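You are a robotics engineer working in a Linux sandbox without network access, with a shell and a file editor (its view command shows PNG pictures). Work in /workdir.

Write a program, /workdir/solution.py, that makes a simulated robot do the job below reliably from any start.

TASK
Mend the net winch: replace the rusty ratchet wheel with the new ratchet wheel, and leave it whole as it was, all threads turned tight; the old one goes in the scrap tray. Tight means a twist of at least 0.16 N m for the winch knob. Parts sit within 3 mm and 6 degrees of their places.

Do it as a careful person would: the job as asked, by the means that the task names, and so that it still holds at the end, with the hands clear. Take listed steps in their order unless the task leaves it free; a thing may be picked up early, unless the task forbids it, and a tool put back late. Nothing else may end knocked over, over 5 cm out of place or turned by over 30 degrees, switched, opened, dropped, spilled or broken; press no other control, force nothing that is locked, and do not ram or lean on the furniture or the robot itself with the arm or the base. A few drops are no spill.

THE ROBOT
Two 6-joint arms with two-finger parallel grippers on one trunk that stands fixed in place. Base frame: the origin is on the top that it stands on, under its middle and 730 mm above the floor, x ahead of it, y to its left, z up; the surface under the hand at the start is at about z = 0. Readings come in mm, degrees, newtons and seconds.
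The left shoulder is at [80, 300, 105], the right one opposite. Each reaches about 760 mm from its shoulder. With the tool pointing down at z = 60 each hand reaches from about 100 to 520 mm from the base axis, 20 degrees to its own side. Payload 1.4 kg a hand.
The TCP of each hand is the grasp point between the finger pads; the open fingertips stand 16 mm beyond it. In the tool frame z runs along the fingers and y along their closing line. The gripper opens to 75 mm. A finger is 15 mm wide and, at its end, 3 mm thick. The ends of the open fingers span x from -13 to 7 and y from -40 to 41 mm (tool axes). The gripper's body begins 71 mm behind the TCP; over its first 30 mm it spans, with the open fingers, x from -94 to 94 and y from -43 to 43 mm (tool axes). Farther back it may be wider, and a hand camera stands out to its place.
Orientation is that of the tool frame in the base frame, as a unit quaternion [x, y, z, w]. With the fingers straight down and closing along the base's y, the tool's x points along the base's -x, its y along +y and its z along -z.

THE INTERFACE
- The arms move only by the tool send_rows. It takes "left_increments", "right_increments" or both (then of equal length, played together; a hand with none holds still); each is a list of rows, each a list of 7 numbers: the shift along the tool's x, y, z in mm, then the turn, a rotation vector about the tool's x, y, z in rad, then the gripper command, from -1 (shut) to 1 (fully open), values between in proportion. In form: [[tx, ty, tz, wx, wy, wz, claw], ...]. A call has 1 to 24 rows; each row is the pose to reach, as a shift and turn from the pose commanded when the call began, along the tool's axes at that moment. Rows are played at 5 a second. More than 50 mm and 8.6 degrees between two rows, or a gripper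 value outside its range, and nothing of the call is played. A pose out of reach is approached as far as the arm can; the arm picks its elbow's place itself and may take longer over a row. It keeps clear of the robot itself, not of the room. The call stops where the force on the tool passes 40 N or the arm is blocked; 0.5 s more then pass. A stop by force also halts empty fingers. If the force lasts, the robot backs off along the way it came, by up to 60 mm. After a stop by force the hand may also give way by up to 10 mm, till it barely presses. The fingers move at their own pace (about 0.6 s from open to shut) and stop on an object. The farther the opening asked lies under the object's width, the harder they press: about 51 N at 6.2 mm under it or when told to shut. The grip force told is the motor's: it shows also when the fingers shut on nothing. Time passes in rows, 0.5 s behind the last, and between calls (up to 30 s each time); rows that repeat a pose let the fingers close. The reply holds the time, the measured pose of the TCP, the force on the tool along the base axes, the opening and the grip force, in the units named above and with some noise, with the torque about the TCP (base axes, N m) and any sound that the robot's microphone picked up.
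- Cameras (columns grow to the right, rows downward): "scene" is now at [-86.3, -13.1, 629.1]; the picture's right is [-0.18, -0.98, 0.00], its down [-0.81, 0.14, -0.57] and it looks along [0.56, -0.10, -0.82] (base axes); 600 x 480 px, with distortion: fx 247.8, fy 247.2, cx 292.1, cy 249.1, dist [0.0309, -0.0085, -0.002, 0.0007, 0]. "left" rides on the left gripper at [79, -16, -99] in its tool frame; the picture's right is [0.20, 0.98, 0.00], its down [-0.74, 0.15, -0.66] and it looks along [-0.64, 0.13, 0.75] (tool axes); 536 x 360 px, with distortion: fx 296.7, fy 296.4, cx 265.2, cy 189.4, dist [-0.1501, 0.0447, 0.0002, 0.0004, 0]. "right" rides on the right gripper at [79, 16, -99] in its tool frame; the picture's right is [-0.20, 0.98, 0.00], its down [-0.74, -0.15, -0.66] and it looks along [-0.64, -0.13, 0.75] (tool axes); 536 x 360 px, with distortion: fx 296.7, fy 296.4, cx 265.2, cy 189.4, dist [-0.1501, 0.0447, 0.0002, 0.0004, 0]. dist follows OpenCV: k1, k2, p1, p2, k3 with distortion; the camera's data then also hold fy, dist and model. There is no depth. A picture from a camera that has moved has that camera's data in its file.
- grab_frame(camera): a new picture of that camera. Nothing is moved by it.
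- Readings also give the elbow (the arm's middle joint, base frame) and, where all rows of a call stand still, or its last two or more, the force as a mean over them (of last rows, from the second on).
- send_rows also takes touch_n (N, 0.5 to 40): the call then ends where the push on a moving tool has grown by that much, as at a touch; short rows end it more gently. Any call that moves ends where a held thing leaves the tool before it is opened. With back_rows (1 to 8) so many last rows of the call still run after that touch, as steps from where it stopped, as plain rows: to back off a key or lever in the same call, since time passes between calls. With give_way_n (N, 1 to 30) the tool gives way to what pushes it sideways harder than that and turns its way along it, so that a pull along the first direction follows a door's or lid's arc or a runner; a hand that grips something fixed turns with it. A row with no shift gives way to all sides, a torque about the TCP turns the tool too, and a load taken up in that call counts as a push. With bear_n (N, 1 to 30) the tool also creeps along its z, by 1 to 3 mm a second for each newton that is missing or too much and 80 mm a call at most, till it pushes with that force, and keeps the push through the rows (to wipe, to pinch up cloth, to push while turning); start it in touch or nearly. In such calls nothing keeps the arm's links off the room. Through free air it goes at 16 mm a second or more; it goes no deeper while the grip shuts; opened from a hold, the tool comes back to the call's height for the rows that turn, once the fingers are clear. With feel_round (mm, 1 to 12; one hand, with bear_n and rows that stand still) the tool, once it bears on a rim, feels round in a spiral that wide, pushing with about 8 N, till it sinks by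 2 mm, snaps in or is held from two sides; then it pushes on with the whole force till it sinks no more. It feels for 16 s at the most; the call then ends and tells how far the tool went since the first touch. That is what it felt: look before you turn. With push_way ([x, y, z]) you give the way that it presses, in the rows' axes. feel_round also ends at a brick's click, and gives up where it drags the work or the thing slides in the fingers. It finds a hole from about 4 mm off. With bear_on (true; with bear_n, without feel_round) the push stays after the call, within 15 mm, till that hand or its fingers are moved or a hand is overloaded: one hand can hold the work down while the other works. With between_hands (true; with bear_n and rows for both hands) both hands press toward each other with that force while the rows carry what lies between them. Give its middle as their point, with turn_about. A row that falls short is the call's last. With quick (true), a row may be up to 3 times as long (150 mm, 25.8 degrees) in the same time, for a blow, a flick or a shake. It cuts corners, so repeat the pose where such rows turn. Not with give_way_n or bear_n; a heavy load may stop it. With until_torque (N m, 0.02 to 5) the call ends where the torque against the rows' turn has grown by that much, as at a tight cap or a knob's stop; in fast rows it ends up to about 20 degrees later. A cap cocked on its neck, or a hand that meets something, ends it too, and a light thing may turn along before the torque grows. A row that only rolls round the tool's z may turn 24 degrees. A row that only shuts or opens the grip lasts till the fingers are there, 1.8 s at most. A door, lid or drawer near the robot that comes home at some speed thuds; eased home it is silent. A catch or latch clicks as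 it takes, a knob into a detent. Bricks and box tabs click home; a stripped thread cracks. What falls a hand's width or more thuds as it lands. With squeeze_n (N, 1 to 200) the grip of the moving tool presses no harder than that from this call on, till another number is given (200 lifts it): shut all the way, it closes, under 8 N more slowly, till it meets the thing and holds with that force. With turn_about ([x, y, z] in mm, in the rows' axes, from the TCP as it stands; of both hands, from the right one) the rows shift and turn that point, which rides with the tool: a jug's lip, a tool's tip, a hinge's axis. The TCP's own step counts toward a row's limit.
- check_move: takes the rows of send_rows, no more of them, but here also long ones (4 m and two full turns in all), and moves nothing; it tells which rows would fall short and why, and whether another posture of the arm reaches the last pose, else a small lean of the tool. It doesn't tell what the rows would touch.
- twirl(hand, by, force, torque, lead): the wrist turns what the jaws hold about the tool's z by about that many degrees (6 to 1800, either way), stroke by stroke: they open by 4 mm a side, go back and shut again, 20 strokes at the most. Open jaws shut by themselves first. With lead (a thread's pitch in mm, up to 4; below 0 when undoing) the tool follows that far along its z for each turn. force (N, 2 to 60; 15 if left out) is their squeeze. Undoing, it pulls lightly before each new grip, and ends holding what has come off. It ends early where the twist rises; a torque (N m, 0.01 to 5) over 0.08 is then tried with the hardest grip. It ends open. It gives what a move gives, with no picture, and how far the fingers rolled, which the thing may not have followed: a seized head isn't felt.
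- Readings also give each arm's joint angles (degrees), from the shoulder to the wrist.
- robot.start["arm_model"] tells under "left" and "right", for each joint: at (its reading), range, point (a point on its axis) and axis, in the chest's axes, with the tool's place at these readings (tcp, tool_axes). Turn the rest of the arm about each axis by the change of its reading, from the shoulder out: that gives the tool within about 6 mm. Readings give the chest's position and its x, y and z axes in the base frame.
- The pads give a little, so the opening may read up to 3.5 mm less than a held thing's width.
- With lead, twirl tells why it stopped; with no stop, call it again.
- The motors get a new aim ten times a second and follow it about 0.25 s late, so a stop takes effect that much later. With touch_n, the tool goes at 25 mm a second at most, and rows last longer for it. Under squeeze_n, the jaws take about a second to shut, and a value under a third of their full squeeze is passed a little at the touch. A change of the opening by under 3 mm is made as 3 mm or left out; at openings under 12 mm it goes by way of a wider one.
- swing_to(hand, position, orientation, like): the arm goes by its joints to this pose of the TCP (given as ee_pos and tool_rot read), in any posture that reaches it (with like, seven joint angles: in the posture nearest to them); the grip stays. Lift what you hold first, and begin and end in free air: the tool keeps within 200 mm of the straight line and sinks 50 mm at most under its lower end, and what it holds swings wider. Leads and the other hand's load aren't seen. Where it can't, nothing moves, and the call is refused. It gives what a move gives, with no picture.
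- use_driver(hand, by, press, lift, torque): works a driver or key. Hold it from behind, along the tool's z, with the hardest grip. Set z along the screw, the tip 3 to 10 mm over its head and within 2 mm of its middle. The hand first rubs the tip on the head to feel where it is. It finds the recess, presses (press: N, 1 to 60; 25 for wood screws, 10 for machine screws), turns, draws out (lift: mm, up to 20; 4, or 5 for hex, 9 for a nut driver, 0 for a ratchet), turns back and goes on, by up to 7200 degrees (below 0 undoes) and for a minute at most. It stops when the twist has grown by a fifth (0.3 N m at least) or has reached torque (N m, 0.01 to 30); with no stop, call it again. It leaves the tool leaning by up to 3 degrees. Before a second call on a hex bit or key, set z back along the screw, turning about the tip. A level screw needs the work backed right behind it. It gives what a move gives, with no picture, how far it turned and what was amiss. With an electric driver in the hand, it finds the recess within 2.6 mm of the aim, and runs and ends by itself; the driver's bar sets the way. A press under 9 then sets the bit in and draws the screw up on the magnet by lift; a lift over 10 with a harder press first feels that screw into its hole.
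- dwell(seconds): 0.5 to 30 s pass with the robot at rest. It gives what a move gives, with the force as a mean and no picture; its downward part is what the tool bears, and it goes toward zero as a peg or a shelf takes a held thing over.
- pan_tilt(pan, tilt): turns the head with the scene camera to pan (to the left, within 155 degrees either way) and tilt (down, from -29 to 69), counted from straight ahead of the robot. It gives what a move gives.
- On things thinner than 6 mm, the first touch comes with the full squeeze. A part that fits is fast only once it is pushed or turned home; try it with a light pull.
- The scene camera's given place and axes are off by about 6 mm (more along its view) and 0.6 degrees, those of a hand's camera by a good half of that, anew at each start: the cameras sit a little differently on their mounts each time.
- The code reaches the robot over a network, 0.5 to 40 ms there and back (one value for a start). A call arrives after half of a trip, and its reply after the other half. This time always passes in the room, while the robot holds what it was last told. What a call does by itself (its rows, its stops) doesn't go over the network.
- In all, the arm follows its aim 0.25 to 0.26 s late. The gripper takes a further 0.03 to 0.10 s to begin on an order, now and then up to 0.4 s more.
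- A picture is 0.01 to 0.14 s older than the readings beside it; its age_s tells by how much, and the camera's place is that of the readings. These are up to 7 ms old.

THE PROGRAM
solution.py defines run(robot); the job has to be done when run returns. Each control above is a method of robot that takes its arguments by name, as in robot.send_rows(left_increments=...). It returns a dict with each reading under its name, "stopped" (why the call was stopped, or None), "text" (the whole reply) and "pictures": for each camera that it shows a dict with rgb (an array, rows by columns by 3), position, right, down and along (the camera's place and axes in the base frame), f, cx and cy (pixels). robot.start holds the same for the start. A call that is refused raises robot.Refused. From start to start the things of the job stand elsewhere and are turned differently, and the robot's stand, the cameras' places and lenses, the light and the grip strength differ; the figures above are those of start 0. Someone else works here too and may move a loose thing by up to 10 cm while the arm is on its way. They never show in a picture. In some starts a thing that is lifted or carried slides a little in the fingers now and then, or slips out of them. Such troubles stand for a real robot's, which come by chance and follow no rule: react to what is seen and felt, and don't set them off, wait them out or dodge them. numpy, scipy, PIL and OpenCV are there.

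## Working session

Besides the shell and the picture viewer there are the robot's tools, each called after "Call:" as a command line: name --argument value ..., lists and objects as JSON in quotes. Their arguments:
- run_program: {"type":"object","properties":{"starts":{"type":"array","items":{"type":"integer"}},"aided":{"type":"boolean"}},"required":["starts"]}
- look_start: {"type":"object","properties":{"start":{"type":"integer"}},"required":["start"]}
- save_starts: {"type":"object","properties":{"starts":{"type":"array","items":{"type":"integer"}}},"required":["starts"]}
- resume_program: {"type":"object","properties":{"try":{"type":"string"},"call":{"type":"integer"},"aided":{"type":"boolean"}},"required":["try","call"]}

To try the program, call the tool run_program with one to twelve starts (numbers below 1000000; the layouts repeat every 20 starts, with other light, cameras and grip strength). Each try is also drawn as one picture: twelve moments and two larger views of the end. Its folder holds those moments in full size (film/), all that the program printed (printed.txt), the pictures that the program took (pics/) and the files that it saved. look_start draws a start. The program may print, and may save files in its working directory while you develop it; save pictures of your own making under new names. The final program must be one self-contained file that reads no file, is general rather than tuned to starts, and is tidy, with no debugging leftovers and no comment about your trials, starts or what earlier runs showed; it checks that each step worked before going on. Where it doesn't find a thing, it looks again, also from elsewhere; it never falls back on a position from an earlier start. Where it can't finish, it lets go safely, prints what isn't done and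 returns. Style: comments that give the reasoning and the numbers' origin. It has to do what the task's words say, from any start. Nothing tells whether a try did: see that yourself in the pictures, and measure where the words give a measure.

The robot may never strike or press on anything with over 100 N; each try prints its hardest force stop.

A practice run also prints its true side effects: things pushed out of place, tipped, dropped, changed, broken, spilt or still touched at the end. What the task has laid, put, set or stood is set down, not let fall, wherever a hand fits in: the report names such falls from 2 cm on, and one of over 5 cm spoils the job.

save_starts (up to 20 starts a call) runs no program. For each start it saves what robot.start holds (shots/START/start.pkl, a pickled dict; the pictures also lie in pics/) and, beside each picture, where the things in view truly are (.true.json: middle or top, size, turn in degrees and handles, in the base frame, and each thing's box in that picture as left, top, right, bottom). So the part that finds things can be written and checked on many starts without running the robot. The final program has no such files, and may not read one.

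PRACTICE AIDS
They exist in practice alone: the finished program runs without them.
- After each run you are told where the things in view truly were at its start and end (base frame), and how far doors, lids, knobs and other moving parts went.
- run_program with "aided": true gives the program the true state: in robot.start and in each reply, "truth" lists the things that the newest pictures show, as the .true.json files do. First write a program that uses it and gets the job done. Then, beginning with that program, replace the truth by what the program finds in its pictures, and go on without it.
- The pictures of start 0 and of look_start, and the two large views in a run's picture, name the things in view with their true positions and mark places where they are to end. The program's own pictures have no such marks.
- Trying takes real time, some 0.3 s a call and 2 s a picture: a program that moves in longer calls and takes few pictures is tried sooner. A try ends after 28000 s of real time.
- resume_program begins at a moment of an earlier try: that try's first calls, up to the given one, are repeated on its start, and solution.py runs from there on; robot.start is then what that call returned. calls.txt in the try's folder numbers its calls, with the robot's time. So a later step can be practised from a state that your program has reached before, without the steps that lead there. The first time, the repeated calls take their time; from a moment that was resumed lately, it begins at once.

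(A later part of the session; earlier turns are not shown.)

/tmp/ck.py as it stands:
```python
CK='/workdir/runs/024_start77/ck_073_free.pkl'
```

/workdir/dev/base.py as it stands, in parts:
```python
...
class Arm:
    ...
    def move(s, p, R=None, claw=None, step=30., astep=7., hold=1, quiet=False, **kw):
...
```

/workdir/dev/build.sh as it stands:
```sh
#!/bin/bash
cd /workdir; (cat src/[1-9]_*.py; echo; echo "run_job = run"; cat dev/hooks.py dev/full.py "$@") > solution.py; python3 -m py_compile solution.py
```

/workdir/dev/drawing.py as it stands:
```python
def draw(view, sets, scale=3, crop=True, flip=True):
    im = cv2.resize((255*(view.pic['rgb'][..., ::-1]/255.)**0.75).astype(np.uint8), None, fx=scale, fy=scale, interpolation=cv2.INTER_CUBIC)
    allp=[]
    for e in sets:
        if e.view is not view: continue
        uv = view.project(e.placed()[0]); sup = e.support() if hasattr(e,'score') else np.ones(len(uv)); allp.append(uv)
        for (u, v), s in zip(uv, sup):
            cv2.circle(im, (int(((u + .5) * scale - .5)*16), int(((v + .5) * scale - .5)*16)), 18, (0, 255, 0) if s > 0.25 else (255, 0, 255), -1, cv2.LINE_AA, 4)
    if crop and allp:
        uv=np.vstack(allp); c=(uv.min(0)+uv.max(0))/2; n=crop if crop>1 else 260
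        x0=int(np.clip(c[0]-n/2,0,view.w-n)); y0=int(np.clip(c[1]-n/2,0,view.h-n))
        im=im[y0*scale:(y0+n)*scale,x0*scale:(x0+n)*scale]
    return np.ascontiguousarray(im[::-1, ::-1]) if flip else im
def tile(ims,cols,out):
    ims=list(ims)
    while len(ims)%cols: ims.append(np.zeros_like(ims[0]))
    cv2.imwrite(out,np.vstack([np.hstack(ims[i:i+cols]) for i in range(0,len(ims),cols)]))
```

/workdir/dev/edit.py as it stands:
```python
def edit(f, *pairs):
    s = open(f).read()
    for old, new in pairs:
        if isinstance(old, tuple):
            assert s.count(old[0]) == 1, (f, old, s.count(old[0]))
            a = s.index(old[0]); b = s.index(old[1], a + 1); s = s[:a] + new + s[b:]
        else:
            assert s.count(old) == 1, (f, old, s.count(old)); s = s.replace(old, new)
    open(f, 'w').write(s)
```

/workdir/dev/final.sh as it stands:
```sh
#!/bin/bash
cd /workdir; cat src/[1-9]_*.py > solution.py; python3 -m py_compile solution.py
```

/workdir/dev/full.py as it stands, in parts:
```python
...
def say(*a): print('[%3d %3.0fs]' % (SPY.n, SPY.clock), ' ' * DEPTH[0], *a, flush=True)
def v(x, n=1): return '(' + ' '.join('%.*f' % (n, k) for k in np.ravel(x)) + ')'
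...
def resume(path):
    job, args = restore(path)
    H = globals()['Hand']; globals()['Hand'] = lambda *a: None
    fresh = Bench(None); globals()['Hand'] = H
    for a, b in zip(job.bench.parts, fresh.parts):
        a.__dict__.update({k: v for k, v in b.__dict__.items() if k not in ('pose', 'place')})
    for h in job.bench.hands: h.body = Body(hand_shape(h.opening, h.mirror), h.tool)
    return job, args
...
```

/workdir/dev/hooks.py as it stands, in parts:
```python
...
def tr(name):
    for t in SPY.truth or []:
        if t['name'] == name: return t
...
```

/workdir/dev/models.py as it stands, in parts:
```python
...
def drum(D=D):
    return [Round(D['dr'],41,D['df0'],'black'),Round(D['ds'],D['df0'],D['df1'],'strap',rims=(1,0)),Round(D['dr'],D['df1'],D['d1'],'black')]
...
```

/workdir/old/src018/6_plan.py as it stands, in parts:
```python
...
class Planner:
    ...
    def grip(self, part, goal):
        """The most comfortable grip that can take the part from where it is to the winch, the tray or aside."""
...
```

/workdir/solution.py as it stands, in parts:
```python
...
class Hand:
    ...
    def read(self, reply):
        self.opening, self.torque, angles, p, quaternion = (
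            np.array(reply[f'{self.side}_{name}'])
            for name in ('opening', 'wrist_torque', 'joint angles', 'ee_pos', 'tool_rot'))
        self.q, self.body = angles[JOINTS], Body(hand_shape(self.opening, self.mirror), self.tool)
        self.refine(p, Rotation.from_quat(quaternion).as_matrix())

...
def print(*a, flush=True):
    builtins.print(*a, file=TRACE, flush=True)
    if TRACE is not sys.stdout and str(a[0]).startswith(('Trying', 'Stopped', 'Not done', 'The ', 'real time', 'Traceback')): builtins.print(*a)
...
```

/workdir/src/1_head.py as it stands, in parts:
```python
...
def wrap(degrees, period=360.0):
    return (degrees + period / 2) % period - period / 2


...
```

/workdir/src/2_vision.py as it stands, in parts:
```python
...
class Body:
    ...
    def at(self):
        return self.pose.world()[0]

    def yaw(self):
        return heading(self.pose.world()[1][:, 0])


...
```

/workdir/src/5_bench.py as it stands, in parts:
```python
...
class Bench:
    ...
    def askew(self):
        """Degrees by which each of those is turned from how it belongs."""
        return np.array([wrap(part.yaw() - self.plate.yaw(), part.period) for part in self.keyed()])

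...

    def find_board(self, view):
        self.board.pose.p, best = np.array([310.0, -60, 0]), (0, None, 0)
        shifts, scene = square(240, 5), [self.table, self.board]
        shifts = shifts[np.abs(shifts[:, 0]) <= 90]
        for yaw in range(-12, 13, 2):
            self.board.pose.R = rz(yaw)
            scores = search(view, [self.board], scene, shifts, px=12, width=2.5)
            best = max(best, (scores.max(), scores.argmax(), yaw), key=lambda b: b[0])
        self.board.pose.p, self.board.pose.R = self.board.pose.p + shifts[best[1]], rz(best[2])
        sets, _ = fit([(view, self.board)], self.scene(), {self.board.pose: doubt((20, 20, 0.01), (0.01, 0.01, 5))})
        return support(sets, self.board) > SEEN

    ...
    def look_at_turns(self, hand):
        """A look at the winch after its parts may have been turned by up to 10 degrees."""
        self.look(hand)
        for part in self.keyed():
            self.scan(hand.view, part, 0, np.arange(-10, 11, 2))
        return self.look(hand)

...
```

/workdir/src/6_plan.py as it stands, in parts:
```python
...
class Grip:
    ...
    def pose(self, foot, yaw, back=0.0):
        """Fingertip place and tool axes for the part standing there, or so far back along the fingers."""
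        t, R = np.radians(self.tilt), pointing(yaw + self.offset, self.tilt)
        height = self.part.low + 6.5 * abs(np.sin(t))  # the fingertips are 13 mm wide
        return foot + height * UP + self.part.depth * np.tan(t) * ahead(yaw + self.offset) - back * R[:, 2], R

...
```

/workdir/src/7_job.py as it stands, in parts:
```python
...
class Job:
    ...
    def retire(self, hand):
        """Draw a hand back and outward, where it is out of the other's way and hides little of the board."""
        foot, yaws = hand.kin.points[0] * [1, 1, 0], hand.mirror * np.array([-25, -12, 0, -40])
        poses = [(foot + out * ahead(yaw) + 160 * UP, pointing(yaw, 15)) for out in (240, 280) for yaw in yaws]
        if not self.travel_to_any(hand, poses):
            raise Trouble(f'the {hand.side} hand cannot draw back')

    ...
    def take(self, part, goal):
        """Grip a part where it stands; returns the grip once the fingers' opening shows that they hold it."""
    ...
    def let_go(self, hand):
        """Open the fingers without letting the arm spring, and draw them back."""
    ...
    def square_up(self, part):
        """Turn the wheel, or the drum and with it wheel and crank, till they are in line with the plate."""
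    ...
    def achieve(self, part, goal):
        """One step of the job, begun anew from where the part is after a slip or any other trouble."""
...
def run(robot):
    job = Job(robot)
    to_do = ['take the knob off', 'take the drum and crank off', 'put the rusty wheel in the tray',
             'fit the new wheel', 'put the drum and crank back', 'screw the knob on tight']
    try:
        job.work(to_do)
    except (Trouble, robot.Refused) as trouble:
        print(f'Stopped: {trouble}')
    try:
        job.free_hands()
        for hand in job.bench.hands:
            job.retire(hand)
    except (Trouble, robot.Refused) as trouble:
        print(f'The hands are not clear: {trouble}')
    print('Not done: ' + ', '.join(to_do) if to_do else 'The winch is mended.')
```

```bash
cd /workdir && cat dev/r_lean.py; cat dev/hooks.py; ls runs/028_start101 runs/028_start217; tail -60 runs/028_start101/trace.txt | cut -c1-180
```

```text
def main(robot):
    job, _ = resume(CK)
    job.free_hands(); job.locate(job.bench.old); job.achieve(job.bench.old, 'tray')
    for h in job.bench.hands: job.retire(h)

# ---------------- development hooks ----------------
import pickle, time, os, sys, traceback, copy
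np.set_printoptions(suppress=True, linewidth=220, precision=2)
exec(open('/workdir/dev/drawing.py').read())
import builtins
TRACE = sys.stdout if 'WD' in globals() else open('trace.txt', 'w')
def print(*a, flush=True):
    builtins.print(*a, file=TRACE, flush=True)
    if TRACE is not sys.stdout and str(a[0]).startswith(('Trying', 'Stopped', 'Not done', 'The ', 'real time', 'Traceback')): builtins.print(*a)
def pack(r, name):
    out = {k: v for k, v in r.items() if k != 'pictures' and (k != 'text' or name == 'check_move')}
    if name in ('grab_frame', 'start'):
        out['pictures'] = {c: {**p, 'rgb': cv2.imencode('.png', p['rgb'])[1]} for c, p in r.get('pictures', {}).items()}
    return out
class Spy:
    def __init__(s, robot):
        s._r, s.start, s.Refused, s.log, s.n, s.truth = robot, robot.start, robot.Refused, [], 0, robot.start.get('truth')
        s.last=robot.start; s.clock=0; s.log.append((0, 'start', {}, pack(robot.start, 'start')))
    def __getattr__(s, name):
        if name.startswith('__'): raise AttributeError(name)
        def call(**kw):
            r = getattr(s._r, name)(**kw); s.n += 1
            s.clock=r.get('clock',s.clock)
            if 'left_force' in r: s.last = r
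            if r.get('truth'): s.truth = r['truth']
            s.log.append((s.n, name, kw, pack(r, name)))
            if r.get('stopped'): print('   [%d] STOP' % s.n, r['stopped'])
            for k, v in r.items():
                if name != 'check_move' and k not in BASEKEYS and 'mean force' not in k and 'so far' not in k and 'allow a turn' not in k: print('   [%d] NOTE' % s.n, k, ':', v)
            return r
        return call
BASEKEYS = set('stopped text taken truth pictures clock'.split()) | {s + k for s in ('left_', 'right_') for k in ('ee_pos', 'tool_rot', 'force', 'wrist_torque', 'opening', 'grip_force', 'joint angles', 'elbow')} | {'chest position', 'chest axes', 'head pan, tilt'}
def tr(name):
    for t in SPY.truth or []:
        if t['name'] == name: return t
def trs(*names):
    return ' '.join('%s:%s/%s/%s' % (n.split()[-1 if n[0] in 'ws' else 0], t['centre'], t['yaw'], t['tilt']) for n in names for t in [tr(n)] if t)
def snap(tag, view, sets, **kw):
    cv2.imwrite('dbg_%04d_%s.jpg' % (SPY.n, tag), draw(view, sets, 2, crop=False, flip=view.w < 590, **kw))
def checkpoint(job, tag):
    with open('ck_%s.pkl' % tag, 'wb') as f:
        p = pickle.Pickler(f); p.persistent_id = lambda o: 'robot' if isinstance(o, Spy) else ('cls:' + o.__name__ if isinstance(o, type) and o.__name__ in globals() and globals()[o.__name__] is o and o.__module__ == Hand.__module__ else None)
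        p.dump((SPY.n, job))
    print('CHECKPOINT', tag, 'call', SPY.n)
def restore(path):
    with open(path, 'rb') as f:
        u = pickle.Unpickler(f); u.persistent_load = lambda i: SPY if i == 'robot' else globals()[i[4:]]
        SPY.n, job = u.load()
    return job
def run(robot):
    global SPY
    SPY = Spy(robot); t0 = time.time()
    try:
        main(SPY)
    except Exception:
        print(traceback.format_exc())
    finally:
        pickle.dump(SPY.log, open('log.pkl', 'wb')); print('real time %.0f s, cpu %.0f s, calls %d' % (time.time() - t0, time.process_time(), SPY.n))
runs/028_start101:
calls.txt
ck_001_achieve.pkl
ck_013_take_off.pkl
ck_046_set_down.pkl
ck_052_achieve.pkl
ck_065_take_off.pkl
ck_067_set_down.pkl
ck_073_achieve.pkl
ck_083_take_off.pkl
ck_085_set_down.pkl
ck_093_achieve.pkl
ck_106_put_on.pkl
ck_121_slide_home.pkl
ck_129_achieve.pkl
ck_141_put_on.pkl
ck_159_slide_home.pkl
ck_167_achieve.pkl
ck_177_put_on.pkl
ck_202_screw_on.pkl
ck_228_tighten.pkl
dbg_0006_look0.jpg
dbg_0009_look0.jpg
dbg_0011_look0.jpg
dbg_0022_look0.jpg
dbg_0031_look0.jpg
dbg_0040_look0.jpg
dbg_0046_look0.jpg
dbg_0052_look0.jpg
dbg_0057_look0.jpg
dbg_0060_look0.jpg
dbg_0062_look0.jpg
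dbg_0067_look0.jpg
dbg_0073_look0.jpg
dbg_0076_look0.jpg
dbg_0078_look0.jpg
dbg_0085_look0.jpg
dbg_0088_look0.jpg
dbg_0093_look0.jpg
dbg_0098_look0.jpg
dbg_0101_look0.jpg
dbg_0103_look0.jpg
dbg_0112_look0.jpg
dbg_0112_look1.jpg
dbg_0116_look0.jpg
dbg_0116_look1.jpg
dbg_0123_look0.jpg
dbg_0128_look0.jpg
dbg_0129_look0.jpg
dbg_0134_look0.jpg
dbg_0136_look0.jpg
dbg_0147_look0.jpg
dbg_0147_look1.jpg
dbg_0150_look0.jpg
dbg_0150_look1.jpg
dbg_0161_look0.jpg
dbg_0166_look0.jpg
dbg_0167_look0.jpg
dbg_0172_look0.jpg
dbg_0174_look0.jpg
dbg_0183_look0.jpg
dbg_0183_look1.jpg
dbg_0186_look0.jpg
dbg_0186_look1.jpg
dbg_0197_look0.jpg
dbg_0199_look0.jpg
dbg_0208_look0.jpg
dbg_0215_look0.jpg
dbg_0222_look0.jpg
dbg_0225_look0.jpg
dbg_0228_look0.jpg
dbg_0259_look0.jpg
film
film.png
log.pkl
pics
printed.txt
solution.py
trace.txt

runs/028_start217:
calls.txt
ck_001_achieve.pkl
ck_015_take_off.pkl
ck_037_set_down.pkl
ck_043_achieve.pkl
ck_053_take_off.pkl
ck_055_set_down.pkl
ck_061_achieve.pkl
ck_068_take_off.pkl
ck_070_set_down.pkl
ck_078_achieve.pkl
ck_091_put_on.pkl
ck_105_slide_home.pkl
ck_113_achieve.pkl
ck_125_put_on.pkl
ck_145_slide_home.pkl
ck_153_achieve.pkl
ck_161_put_on.pkl
ck_188_screw_on.pkl
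ck_207_tighten.pkl
dbg_0006_look0.jpg
dbg_0009_look0.jpg
dbg_0011_look0.jpg
dbg_0021_look0.jpg
dbg_0026_look0.jpg
dbg_0031_look0.jpg
dbg_0037_look0.jpg
dbg_0043_look0.jpg
dbg_0046_look0.jpg
dbg_0048_look0.jpg
dbg_0055_look0.jpg
dbg_0061_look0.jpg
dbg_0064_look0.jpg
dbg_0066_look0.jpg
dbg_0070_look0.jpg
dbg_0073_look0.jpg
dbg_0078_look0.jpg
dbg_0083_look0.jpg
dbg_0086_look0.jpg
dbg_0088_look0.jpg
dbg_0097_look0.jpg
dbg_0097_look1.jpg
dbg_0101_look0.jpg
dbg_0101_look1.jpg
dbg_0107_look0.jpg
dbg_0112_look0.jpg
dbg_0113_look0.jpg
dbg_0118_look0.jpg
dbg_0120_look0.jpg
dbg_0131_look0.jpg
dbg_0131_look1.jpg
dbg_0135_look0.jpg
dbg_0135_look1.jpg
dbg_0147_look0.jpg
dbg_0152_look0.jpg
dbg_0153_look0.jpg
dbg_0156_look0.jpg
dbg_0158_look0.jpg
dbg_0167_look0.jpg
dbg_0167_look1.jpg
dbg_0171_look0.jpg
dbg_0171_look1.jpg
dbg_0183_look0.jpg
dbg_0185_look0.jpg
dbg_0192_look0.jpg
dbg_0196_look0.jpg
dbg_0200_look0.jpg
dbg_0203_look0.jpg
dbg_0205_look0.jpg
dbg_0207_look0.jpg
dbg_0237_look0.jpg
film
film.png
log.pkl
pics
printed.txt
solution.py
trace.txt
[222 343s]      stroke Grip(right knob off 146 tilt 12) 90 -90 press=0
[224 350s]       . stroke r tip (272.8 -103.1 124.9) aim-q (-0.5 0.8 -0.9 0.8 1.3 1.5) F (-4 -2 -2) T (0.05 0.12 0.04) o 34.7 
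[225 350s]      LOOK r d(0.2 0.1 -0.3) r(-0.0 0.0 -0.1) winch:0.62 new w:0.48 drum:0.66 crank:0.50 knob:0.58 cpu 0.1
[225 350s]              winch (274.9 -104.8 0.0)/-103.7/0.0 T-est (10.8 -10.8 -0.0)/-0/0
[225 350s]              new w (274.8 -104.5 35.0)/76.7/0.0 T-est (10.2 -11.5 -0.4)/0/0
[225 350s]              crank (275.1 -105.0 95.4)/-103.2/0.0 T-est (10.9 -10.9 0.4)/0/0
[225 350s]              knob (275.0 -104.9 116.6)/-103.7/0.0 T-est (10.0 -11.1 0.4)/-69/0
[225 350s]      stroke Grip(right knob off 146 tilt 12) 90 -90 press=0
[227 357s]       . stroke r tip (272.3 -103.0 123.4) aim-q (-0.3 0.8 -1.0 0.8 1.6 1.5) F (-4 -2 -3) T (0.18 0.01 0.08) o 34.8 
[228 357s]      LOOK r d(0.4 0.4 -0.2) r(0.0 -0.0 0.0) winch:0.61 new w:0.48 drum:0.67 crank:0.49 knob:0.58 cpu 0.1
[228 357s]              winch (274.9 -104.7 0.0)/-103.8/0.0 T-est (10.8 -10.9 -0.0)/-0/0
[228 357s]              new w (274.8 -104.4 35.0)/76.6/0.0 T-est (10.2 -11.6 -0.4)/0/0
[228 357s]              crank (275.1 -104.9 95.4)/-103.3/0.0 T-est (10.9 -11.0 0.4)/0/0
[228 357s]              knob (275.0 -104.8 115.8)/-103.8/0.0 T-est (11.0 -11.2 0.2)/114/0
CHECKPOINT 228_tighten call 228
[228 357s]      tighten Grip(right knob off 146 tilt 12)
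[229 360s]       . tighten r tip (276.2 -104.5 123.9) aim-q (0.5 0.6 0.7 1.1 -0.9 -0.6) F (0 1 5) T (-0.16 0.12 -0.10) o 34.1 
[230 361s]       . tighten r tip (276.6 -104.2 124.0) aim-q (0.5 0.4 1.1 -1.0 -0.8 1.5) F (2 -2 4) T (0.21 -0.09 0.09) o 34.1 
[231 362s]       . tighten r tip (276.6 -105.0 124.1) aim-q (0.5 -0.7 0.8 -0.8 0.2 1.4) F (4 2 4) T (0.06 0.08 0.07) o 34.1 
[232 363s]       . tighten r tip (276.0 -105.4 123.9) aim-q (0.3 -0.9 1.0 -1.2 -0.0 1.5) F (3 1 2) T (0.15 0.05 0.14) o 34.1 
[233 364s]       . tighten r tip (276.3 -106.7 123.9) aim-q (0.0 -0.9 0.9 -1.3 0.1 1.6) F (3 2 3) T (0.04 0.05 0.07) o 34.1 
[234 366s]       . tighten r tip (275.7 -106.6 124.0) aim-q (-0.1 -0.9 1.0 -1.4 0.2 1.5) F (2 1 2) T (0.10 0.02 0.13) o 34.1 
[235 367s]       . tighten r tip (275.2 -106.6 123.6) aim-q (-0.1 0.4 1.1 -1.6 0.3 1.5) F (1 0 3) T (0.05 0.01 0.09) o 34.1 
[236 368s]       . tighten r tip (274.4 -106.3 123.7) aim-q (-0.1 0.6 0.8 -1.4 0.6 1.6) F (0 0 4) T (0.10 0.05 0.08) o 34.1 
[237 369s]       . tighten r tip (274.0 -106.1 123.6) aim-q (-0.1 0.7 -0.8 0.3 0.8 1.5) F (-2 -2 0) T (0.09 0.11 0.08) o 34.1 
[238 370s]       . tighten r tip (273.5 -105.7 123.6) aim-q (-0.2 0.6 -0.7 0.1 0.8 1.3) F (-5 -4 -2) T (0.18 -0.01 0.09) o 34.1 
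[239 371s]       . tighten r tip (273.4 -105.1 123.7) aim-q (-0.2 0.7 -0.8 0.4 1.0 1.2) F (-4 -2 -3) T (0.11 0.09 0.09) o 34.1 
[240 372s]       . tighten r tip (273.3 -104.7 123.4) aim-q (-0.3 0.9 -1.2 0.8 1.2 1.5) F (-3 -3 -4) T (0.04 0.20 0.06) o 34.1 
[241 374s]       . tighten r tip (273.1 -104.1 123.3) aim-q (-0.3 0.6 -0.8 0.5 1.2 1.4) F (-5 -3 -4) T (0.34 -0.14 0.07) o 34.1 
[242 377s]       . tighten r tip (276.1 -104.4 123.8) aim-q (0.5 0.5 0.8 1.0 -0.9 -0.9) F (1 -1 4) T (-0.16 -0.01 -0.06) o 34.3 
[243 378s]       . tighten r tip (276.6 -104.4 123.5) aim-q (0.5 -0.9 0.9 -0.8 0.3 1.6) F (3 2 2) T (0.08 -0.03 0.08) o 34.3 
[244 379s]       . tighten r tip (276.4 -104.8 123.6) aim-q (0.4 -1.0 1.0 -1.0 0.2 1.3) F (4 2 3) T (0.07 -0.08 0.08) o 34.3 
[245 380s]       . tighten r tip (276.7 -106.1 123.5) aim-q (0.1 -0.9 0.8 -1.0 0.3 1.5) F (5 4 4) T (-0.02 0.34 0.08) o 34.3 
[246 381s]       . tighten r tip (276.2 -106.4 123.5) aim-q (0.1 -1.0 1.0 -1.3 0.3 1.5) F (5 2 3) T (0.05 0.27 0.14) o 34.3 
[247 382s]       . tighten r tip (275.7 -106.2 123.4) aim-q (-0.2 -1.0 1.0 -1.4 0.4 2.5) F (4 1 4) T (0.06 0.28 0.29) o 34.2 
[248 383s]       . tighten r tip (275.7 -106.1 123.4) aim-q (-0.3 -0.9 0.9 -1.3 0.2 2.1) F (4 1 3) T (0.07 0.29 0.26) o 34.1 
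[249 384s]       . tighten r tip (275.2 -106.3 123.3) aim-q (-0.3 0.5 0.9 -1.4 0.3 2.4) F (1 0 3) T (0.04 0.27 0.30) o 34.1 
[250 385s]       . tighten r tip (275.2 -106.3 123.3) aim-q (-0.3 0.5 0.9 -1.4 0.4 2.6) F (-1 -0 1) T (0.00 0.13 0.33) o 34.1 
[251 386s]       . tighten r tip (275.1 -106.2 123.3) aim-q (-0.2 0.5 0.9 -1.4 0.6 2.9) F (-0 0 1) T (0.03 0.17 0.36) o 34.1 
[252 387s]       . tighten r tip (275.1 -106.4 123.5) aim-q (-0.2 0.5 0.9 -1.4 0.6 2.7) F (0 0 3) T (0.14 0.24 0.34) o 34.1 
[253 388s]       . tighten r tip (275.0 -106.4 123.5) aim-q (-0.3 0.6 0.9 -1.4 0.5 2.6) F (0 -0 2) T (0.17 0.23 0.37) o 34.1 
[254 389s]       . tighten r tip (275.2 -106.3 123.5) aim-q (-0.3 0.5 0.9 -1.3 0.6 3.3) F (1 -0 5) T (0.06 0.18 0.52) o 34.1 
[254 389s]      let_go right
[255 391s]       . release r tip (274.8 -105.9 123.1) aim-q (0.1 -0.4 -0.2 0.1 0.2 0.5) F (-1 -0 -0) T (0.05 0.00 0.08) o 75.0 
[256 392s]       . move r tip (265.3 -112.7 181.4) aim-q (0.5 0.4 -1.1 1.1 0.2 0.7) F (-2 -2 -4) T (0.02 -0.03 0.05) o 75.0 
[256 392s]      watch right (274.9 -104.7 0.0)
[256 392s]       travel right (163.9 -205.5 150.0) .
[258 394s]        . travel r tip (162.3 -206.1 153.0) aim-q (-0.3 -0.1 0.9 -1.0 -0.6 -0.7) F (-1 1 2) T (-0.08 0.08 -0.03) o 75.0 
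[259 394s]      LOOK r d(-1.3 1.0 0.1) r(0.3 0.1 0.1) winch:0.68 new w:0.45 drum:0.71 crank:0.45 knob:0.56 cpu 0.1
[259 394s]              winch (275.3 -104.7 0.0)/-103.8/0.0 T-est (10.5 -10.9 -0.0)/-0/0
[259 394s]              new w (275.1 -104.6 35.0)/76.4/0.0 T-est (9.9 -11.4 -0.4)/1/0
[259 394s]              crank (275.6 -104.7 95.3)/-103.3/0.2 T-est (10.5 -11.3 0.4)/0/0
[259 394s]              knob (275.2 -104.6 115.1)/-103.8/0.0 T-est (9.8 -11.4 -0.1)/-114/0
[259 394s]  free_hands
[259 394s]  retire left
[259 394s]  retire right
[259 394s]   travel right (277.6 -401.3 160.0) .
[261 397s]    . travel r tip (278.7 -402.3 159.3) aim-q (-0.4 0.5 -1.1 -0.5 0.2 0.5) F (-3 3 -4) T (0.03 0.02 0.07) o 75.0 
The winch is mended.
real time 879 s, cpu 17 s, calls 261
```

```bash
cd /workdir && cat > dev/r_square.py <<'E'
def main(robot):
    job, (grip,) = resume(CK)
    b = job.bench
    job.let_go(grip.hand)
    def report(tag): say('ASKEW', tag, v(b.askew()), 'true', [wrap(tr(n)['yaw'] - tr('winch plate')['yaw'], 90) for n in ('new ratchet wheel', 'strap drum', 'winch crank')])
    for turn in (6, -8, 4, -4):
        g = job.take(b.drum, 'winch')
        g.hand.move(g.pose(b.drum.at(), b.drum.yaw() + turn), pace=4, free=False)
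        job.let_go(g.hand)
        b.look_at_turns(g.hand); report('before')
        job.square_up(b.drum); report('after')
    job.achieve(b.knob, 'winch'); report('end')
    for h in b.hands: job.retire(h)
E
echo "CK='/workdir/runs/028_start101/ck_228_tighten.pkl'" > /tmp/ck.py; dev/build.sh /tmp/ck.py dev/r_square.py
```

```text
(no output)
```

Call:
resume_program --try "028_start101" --call 228 --aided true

```text
start 101: the program ran to its end; ended at 481 s after 124 calls; force stops 0; side effects: none; picture: runs/029_start101/film.png
truly, at the start (base frame, mm): winch plate middle [281.0, -135.0, 71.0], turned -104.0 degrees; new ratchet wheel middle [261.0, -350.0, 21.0], turned -108.0 degrees; strap drum middle [285.0, -116.0, 77.0], turned -104.0 degrees; winch crank middle [277.0, -150.0, 117.0], turned -104.0 degrees; winch knob middle [285.0, -116.0, 122.0], turned -104.0 degrees; rusty ratchet wheel middle [285.0, -116.0, 45.0], turned -104.0 degrees; winch scrap top [238.0, 120.0, 15.0], turned -90.0 degrees; blue lead middle [333.0, 370.0, 3.0]; yellow lead middle [333.0, 430.0, 3.0]; winch repair board middle [288.0, -125.0, 5.0], turned -90.0 degrees; red lead middle [333.0, 490.0, 3.0]; winch leaflet middle [567.0, -115.0, 133.0], turned -91.0 degrees; scrap tray middle [238.0, 120.0, 25.0], turned -90.0 degrees; blue plug middle [163.0, 354.0, 7.0], turned 90.0 degrees
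truly, at the end (base frame, mm): winch plate middle [281.0, -135.0, 71.0], turned -104.0 degrees; new ratchet wheel middle [286.0, -116.0, 45.0], turned -104.0 degrees; strap drum middle [286.0, -117.0, 77.0], turned -104.0 degrees; winch crank middle [277.0, -150.0, 117.0], turned -106.0 degrees; winch knob middle [286.0, -116.0, 122.0], turned 148.0 degrees; rusty ratchet wheel middle [239.0, 119.0, 25.0], turned -44.0 degrees; winch scrap top [238.0, 120.0, 15.0], turned -90.0 degrees; blue lead middle [333.0, 370.0, 3.0]; yellow lead middle [333.0, 430.0, 3.0]; blue plug middle [163.0, 386.0, 7.0], turned 90.0 degrees; yellow plug middle [163.0, 414.0, 7.0], turned 90.0 degrees; red lead middle [333.0, 490.0, 3.0]; blue plug middle [163.0, 354.0, 7.0], turned 90.0 degrees; yellow plug middle [163.0, 446.0, 7.0], turned 90.0 degrees; scrap tray middle [238.0, 120.0, 25.0], turned -90.0 degrees; winch repair board middle [288.0, -125.0, 5.0], turned -90.0 degrees
real time 195 s, cpu 6 s, calls 352
```

```bash
cd /workdir && grep -E 'ASKEW|square_up| take |!!|Trying' runs/029_start101/trace.txt | cut -c1-200
```

```text
[230 359s]  take drum winch
[244 375s]  ASKEW before (5.9 6.4) true [7.0, 7.0, 7.0]
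[244 375s]  square_up drum
[244 375s]   take drum winch
[258 387s]  ASKEW after (1.3 -0.2) true [2.0, 1.0, 1.0]
[258 387s]  take drum winch
[270 397s]  ASKEW before (-5.4 -7.2) true [-4.0, -6.0, -7.0]
[270 397s]  square_up drum
[270 397s]   take drum winch
[285 410s]  ASKEW after (-1.2 -1.7) true [0.0, 0.0, -1.0]
[285 410s]  take drum winch
[300 422s]  ASKEW before (1.7 1.6) true [3.0, 3.0, 2.0]
[300 422s]  square_up drum
[300 422s]  ASKEW after (1.7 1.6) true [3.0, 3.0, 2.0]
[300 422s]  take drum winch
[313 433s]  ASKEW before (-0.5 -2.0) true [0.0, 0.0, -1.0]
[313 433s]  square_up drum
[313 433s]  ASKEW after (-0.5 -2.0) true [0.0, 0.0, -1.0]
[313 433s]    take knob winch
[350 478s]  ASKEW end (-0.0 -1.8) true [0.0, 0.0, -2.0]
```

```bash
cd /workdir && cat dev/slips.py; python3 dev/slips.py 2>&1 | cut -c1-220 | tail -40; grep -l "slipped" runs/*/printed.txt runs/*/trace.txt 2>/dev/null | cut -d/ -f2 | sort -u | tr '\n' ' '
```

```text
import sys, glob, pickle, os, numpy as np
N = 0
for d in sorted(glob.glob('/workdir/runs/0*_start*')):
    if not os.path.exists(d + '/log.pkl') or int(os.path.basename(d)[:3]) < int(sys.argv[1]): continue
    log = pickle.load(open(d + '/log.pkl', 'rb')); N += len(log) > 80
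    for i, (n, name, kw, r) in enumerate(log):
        if r.get('stopped') and 'left the tool' in r['stopped']:
            side = 'left' if 'left_increments' in kw else 'right'
            before = [e[3] for e in log[:i] if e[3].get('truth') and side + '_ee_pos' in e[3]][-1]
            T0 = {t['name']: t for t in before['truth'] if 'centre' in t}; T1 = {t['name']: t for t in r.get('truth', []) if 'centre' in t}
            k = min((k for k in T0 if k.split()[-1] in ('wheel', 'drum', 'knob')), key=lambda k: np.linalg.norm(np.array(T0[k]['centre']) - before[side + '_ee_pos']))
            print(os.path.basename(d), n, k, 'from', T0[k]['centre'], 'hand', r[side + '_ee_pos'], 'lands', k in T1 and (T1[k]['centre'], T1[k]['tilt']))
print(N, 'tries')
Traceback (most recent call last):
  File "/workdir/dev/slips.py", line 4, in <module>
    if not os.path.exists(d + '/log.pkl') or int(os.path.basename(d)[:3]) < int(sys.argv[1]): continue
                                                                                ~~~~~~~~^^^
IndexError: list index out of range
018_start15 021_start20 021_start31 022_start44 022_start46 024_start61 024_start72 024_start77 024_start79 027_start101 028_start207 
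```

```bash
cd /workdir && python3 dev/slips.py 15 2>&1 | cut -c1-220 | tail -40; grep -h "Trying" runs/0{18,21,22,24,27,28}_*/printed.txt | sort | uniq -c
```

```text
018_start15 67 strap drum from [322.0, -133.0, 77.0] hand [330.6, -149.7, 182.8] lands ([322.0, -132.0, 77.0], 0)
021_start20 64 strap drum from [290.0, -46.0, 77.0] hand [300.7, -57.1, 173.4] lands ([290.0, -46.0, 77.0], 0)
021_start31 292 strap drum from [327.0, 9.0, 77.0] hand [324.0, -23.3, 142.2] lands ([327.0, 10.0, 77.0], 0)
022_start44 134 strap drum from [412.0, 211.0, 47.0] hand [434.7, 205.3, 95.5] lands ([410.0, 212.0, 47.0], 0)
022_start46 60 strap drum from [353.0, 4.0, 77.0] hand [373.6, -2.8, 178.1] lands ([352.0, 4.0, 77.0], 0)
024_start61 85 rusty ratchet wheel from [284.0, -116.0, 152.0] hand [250.3, 107.3, 98.3] lands ([269.0, 27.0, 36.0], 24)
024_start72 66 strap drum from [226.0, -8.0, 77.0] hand [233.9, -12.9, 189.3] lands ([226.0, -8.0, 77.0], 0)
024_start72 67 new ratchet wheel from [268.0, -331.0, 21.0] hand [265.4, -393.2, 174.9] lands ([268.0, -331.0, 21.0], 0)
024_start77 72 rusty ratchet wheel from [325.0, 76.0, 147.0] hand [291.8, 208.7, 113.1] lands ([254.0, 141.0, 31.0], 15)
024_start79 101 new ratchet wheel from [236.0, -215.0, 21.0] hand [237.4, -205.7, 68.3] lands ([241.0, -213.0, 21.0], 0)
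028_start207 61 strap drum from [278.0, 49.0, 77.0] hand [288.7, 36.3, 152.8] lands ([278.0, 49.0, 77.0], 0)
66 tries
      8 Trying again: no hand can take the knob where it is
      3 Trying again: no hand can take the new wheel where it is
      6 Trying again: no hand can take the rusty wheel where it is
      5 Trying again: the drum and the shaft are not both to be seen
      6 Trying again: the drum has slipped from the left hand
      8 Trying again: the drum sits askew
      1 Trying again: the fingers do not get hold of the drum
      1 Trying again: the knob has slipped from the right hand
      1 Trying again: the knob is not between the fingers
      6 Trying again: the new wheel and the shaft are not both to be seen
      1 Trying again: the new wheel has slipped from the right hand
      1 Trying again: the rusty wheel does not stand where it was put
      2 Trying again: the rusty wheel has slipped from the left hand
```

```bash
cd /workdir && python3 - <<'E'
exec(open('dev/edit.py').read())
edit('src/7_job.py',
 ("""    except (Trouble, robot.Refused) as trouble:
        print(f'Stopped: {trouble}')
""","""    except Exception as trouble:  # whatever has gone wrong, the hands must still let go safely
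        print(f'Stopped: {trouble!r}')
"""))
edit('src/5_bench.py',
 ("""    def find_board(self, view):
""",'''    def find_board(self, view):
        """Search for the board's outline over all of the table that both arms can work on."""
'''))
E
dev/final.sh; awk 'length>120{print FILENAME": "FNR}' solution.py; python3 -m pyflakes solution.py 2>&1 | head; grep -n "open(\|truth\|pickle\|print(" solution.py; wc solution.py; cp solution.py old/solution_030.py
```

```text
python3.13: No module named pyflakes
1975:            print(f'The {part.name} cannot be set down properly: {trouble}')
2008:                print(f'Trying again: {trouble}')
2032:        print(f'Stopped: {trouble!r}')
2038:        print(f'The hands are not clear: {trouble}')
2039:    print('Not done: ' + ', '.join(to_do) if to_do else 'The winch is mended.')
  2039  13333 103015 solution.py
```

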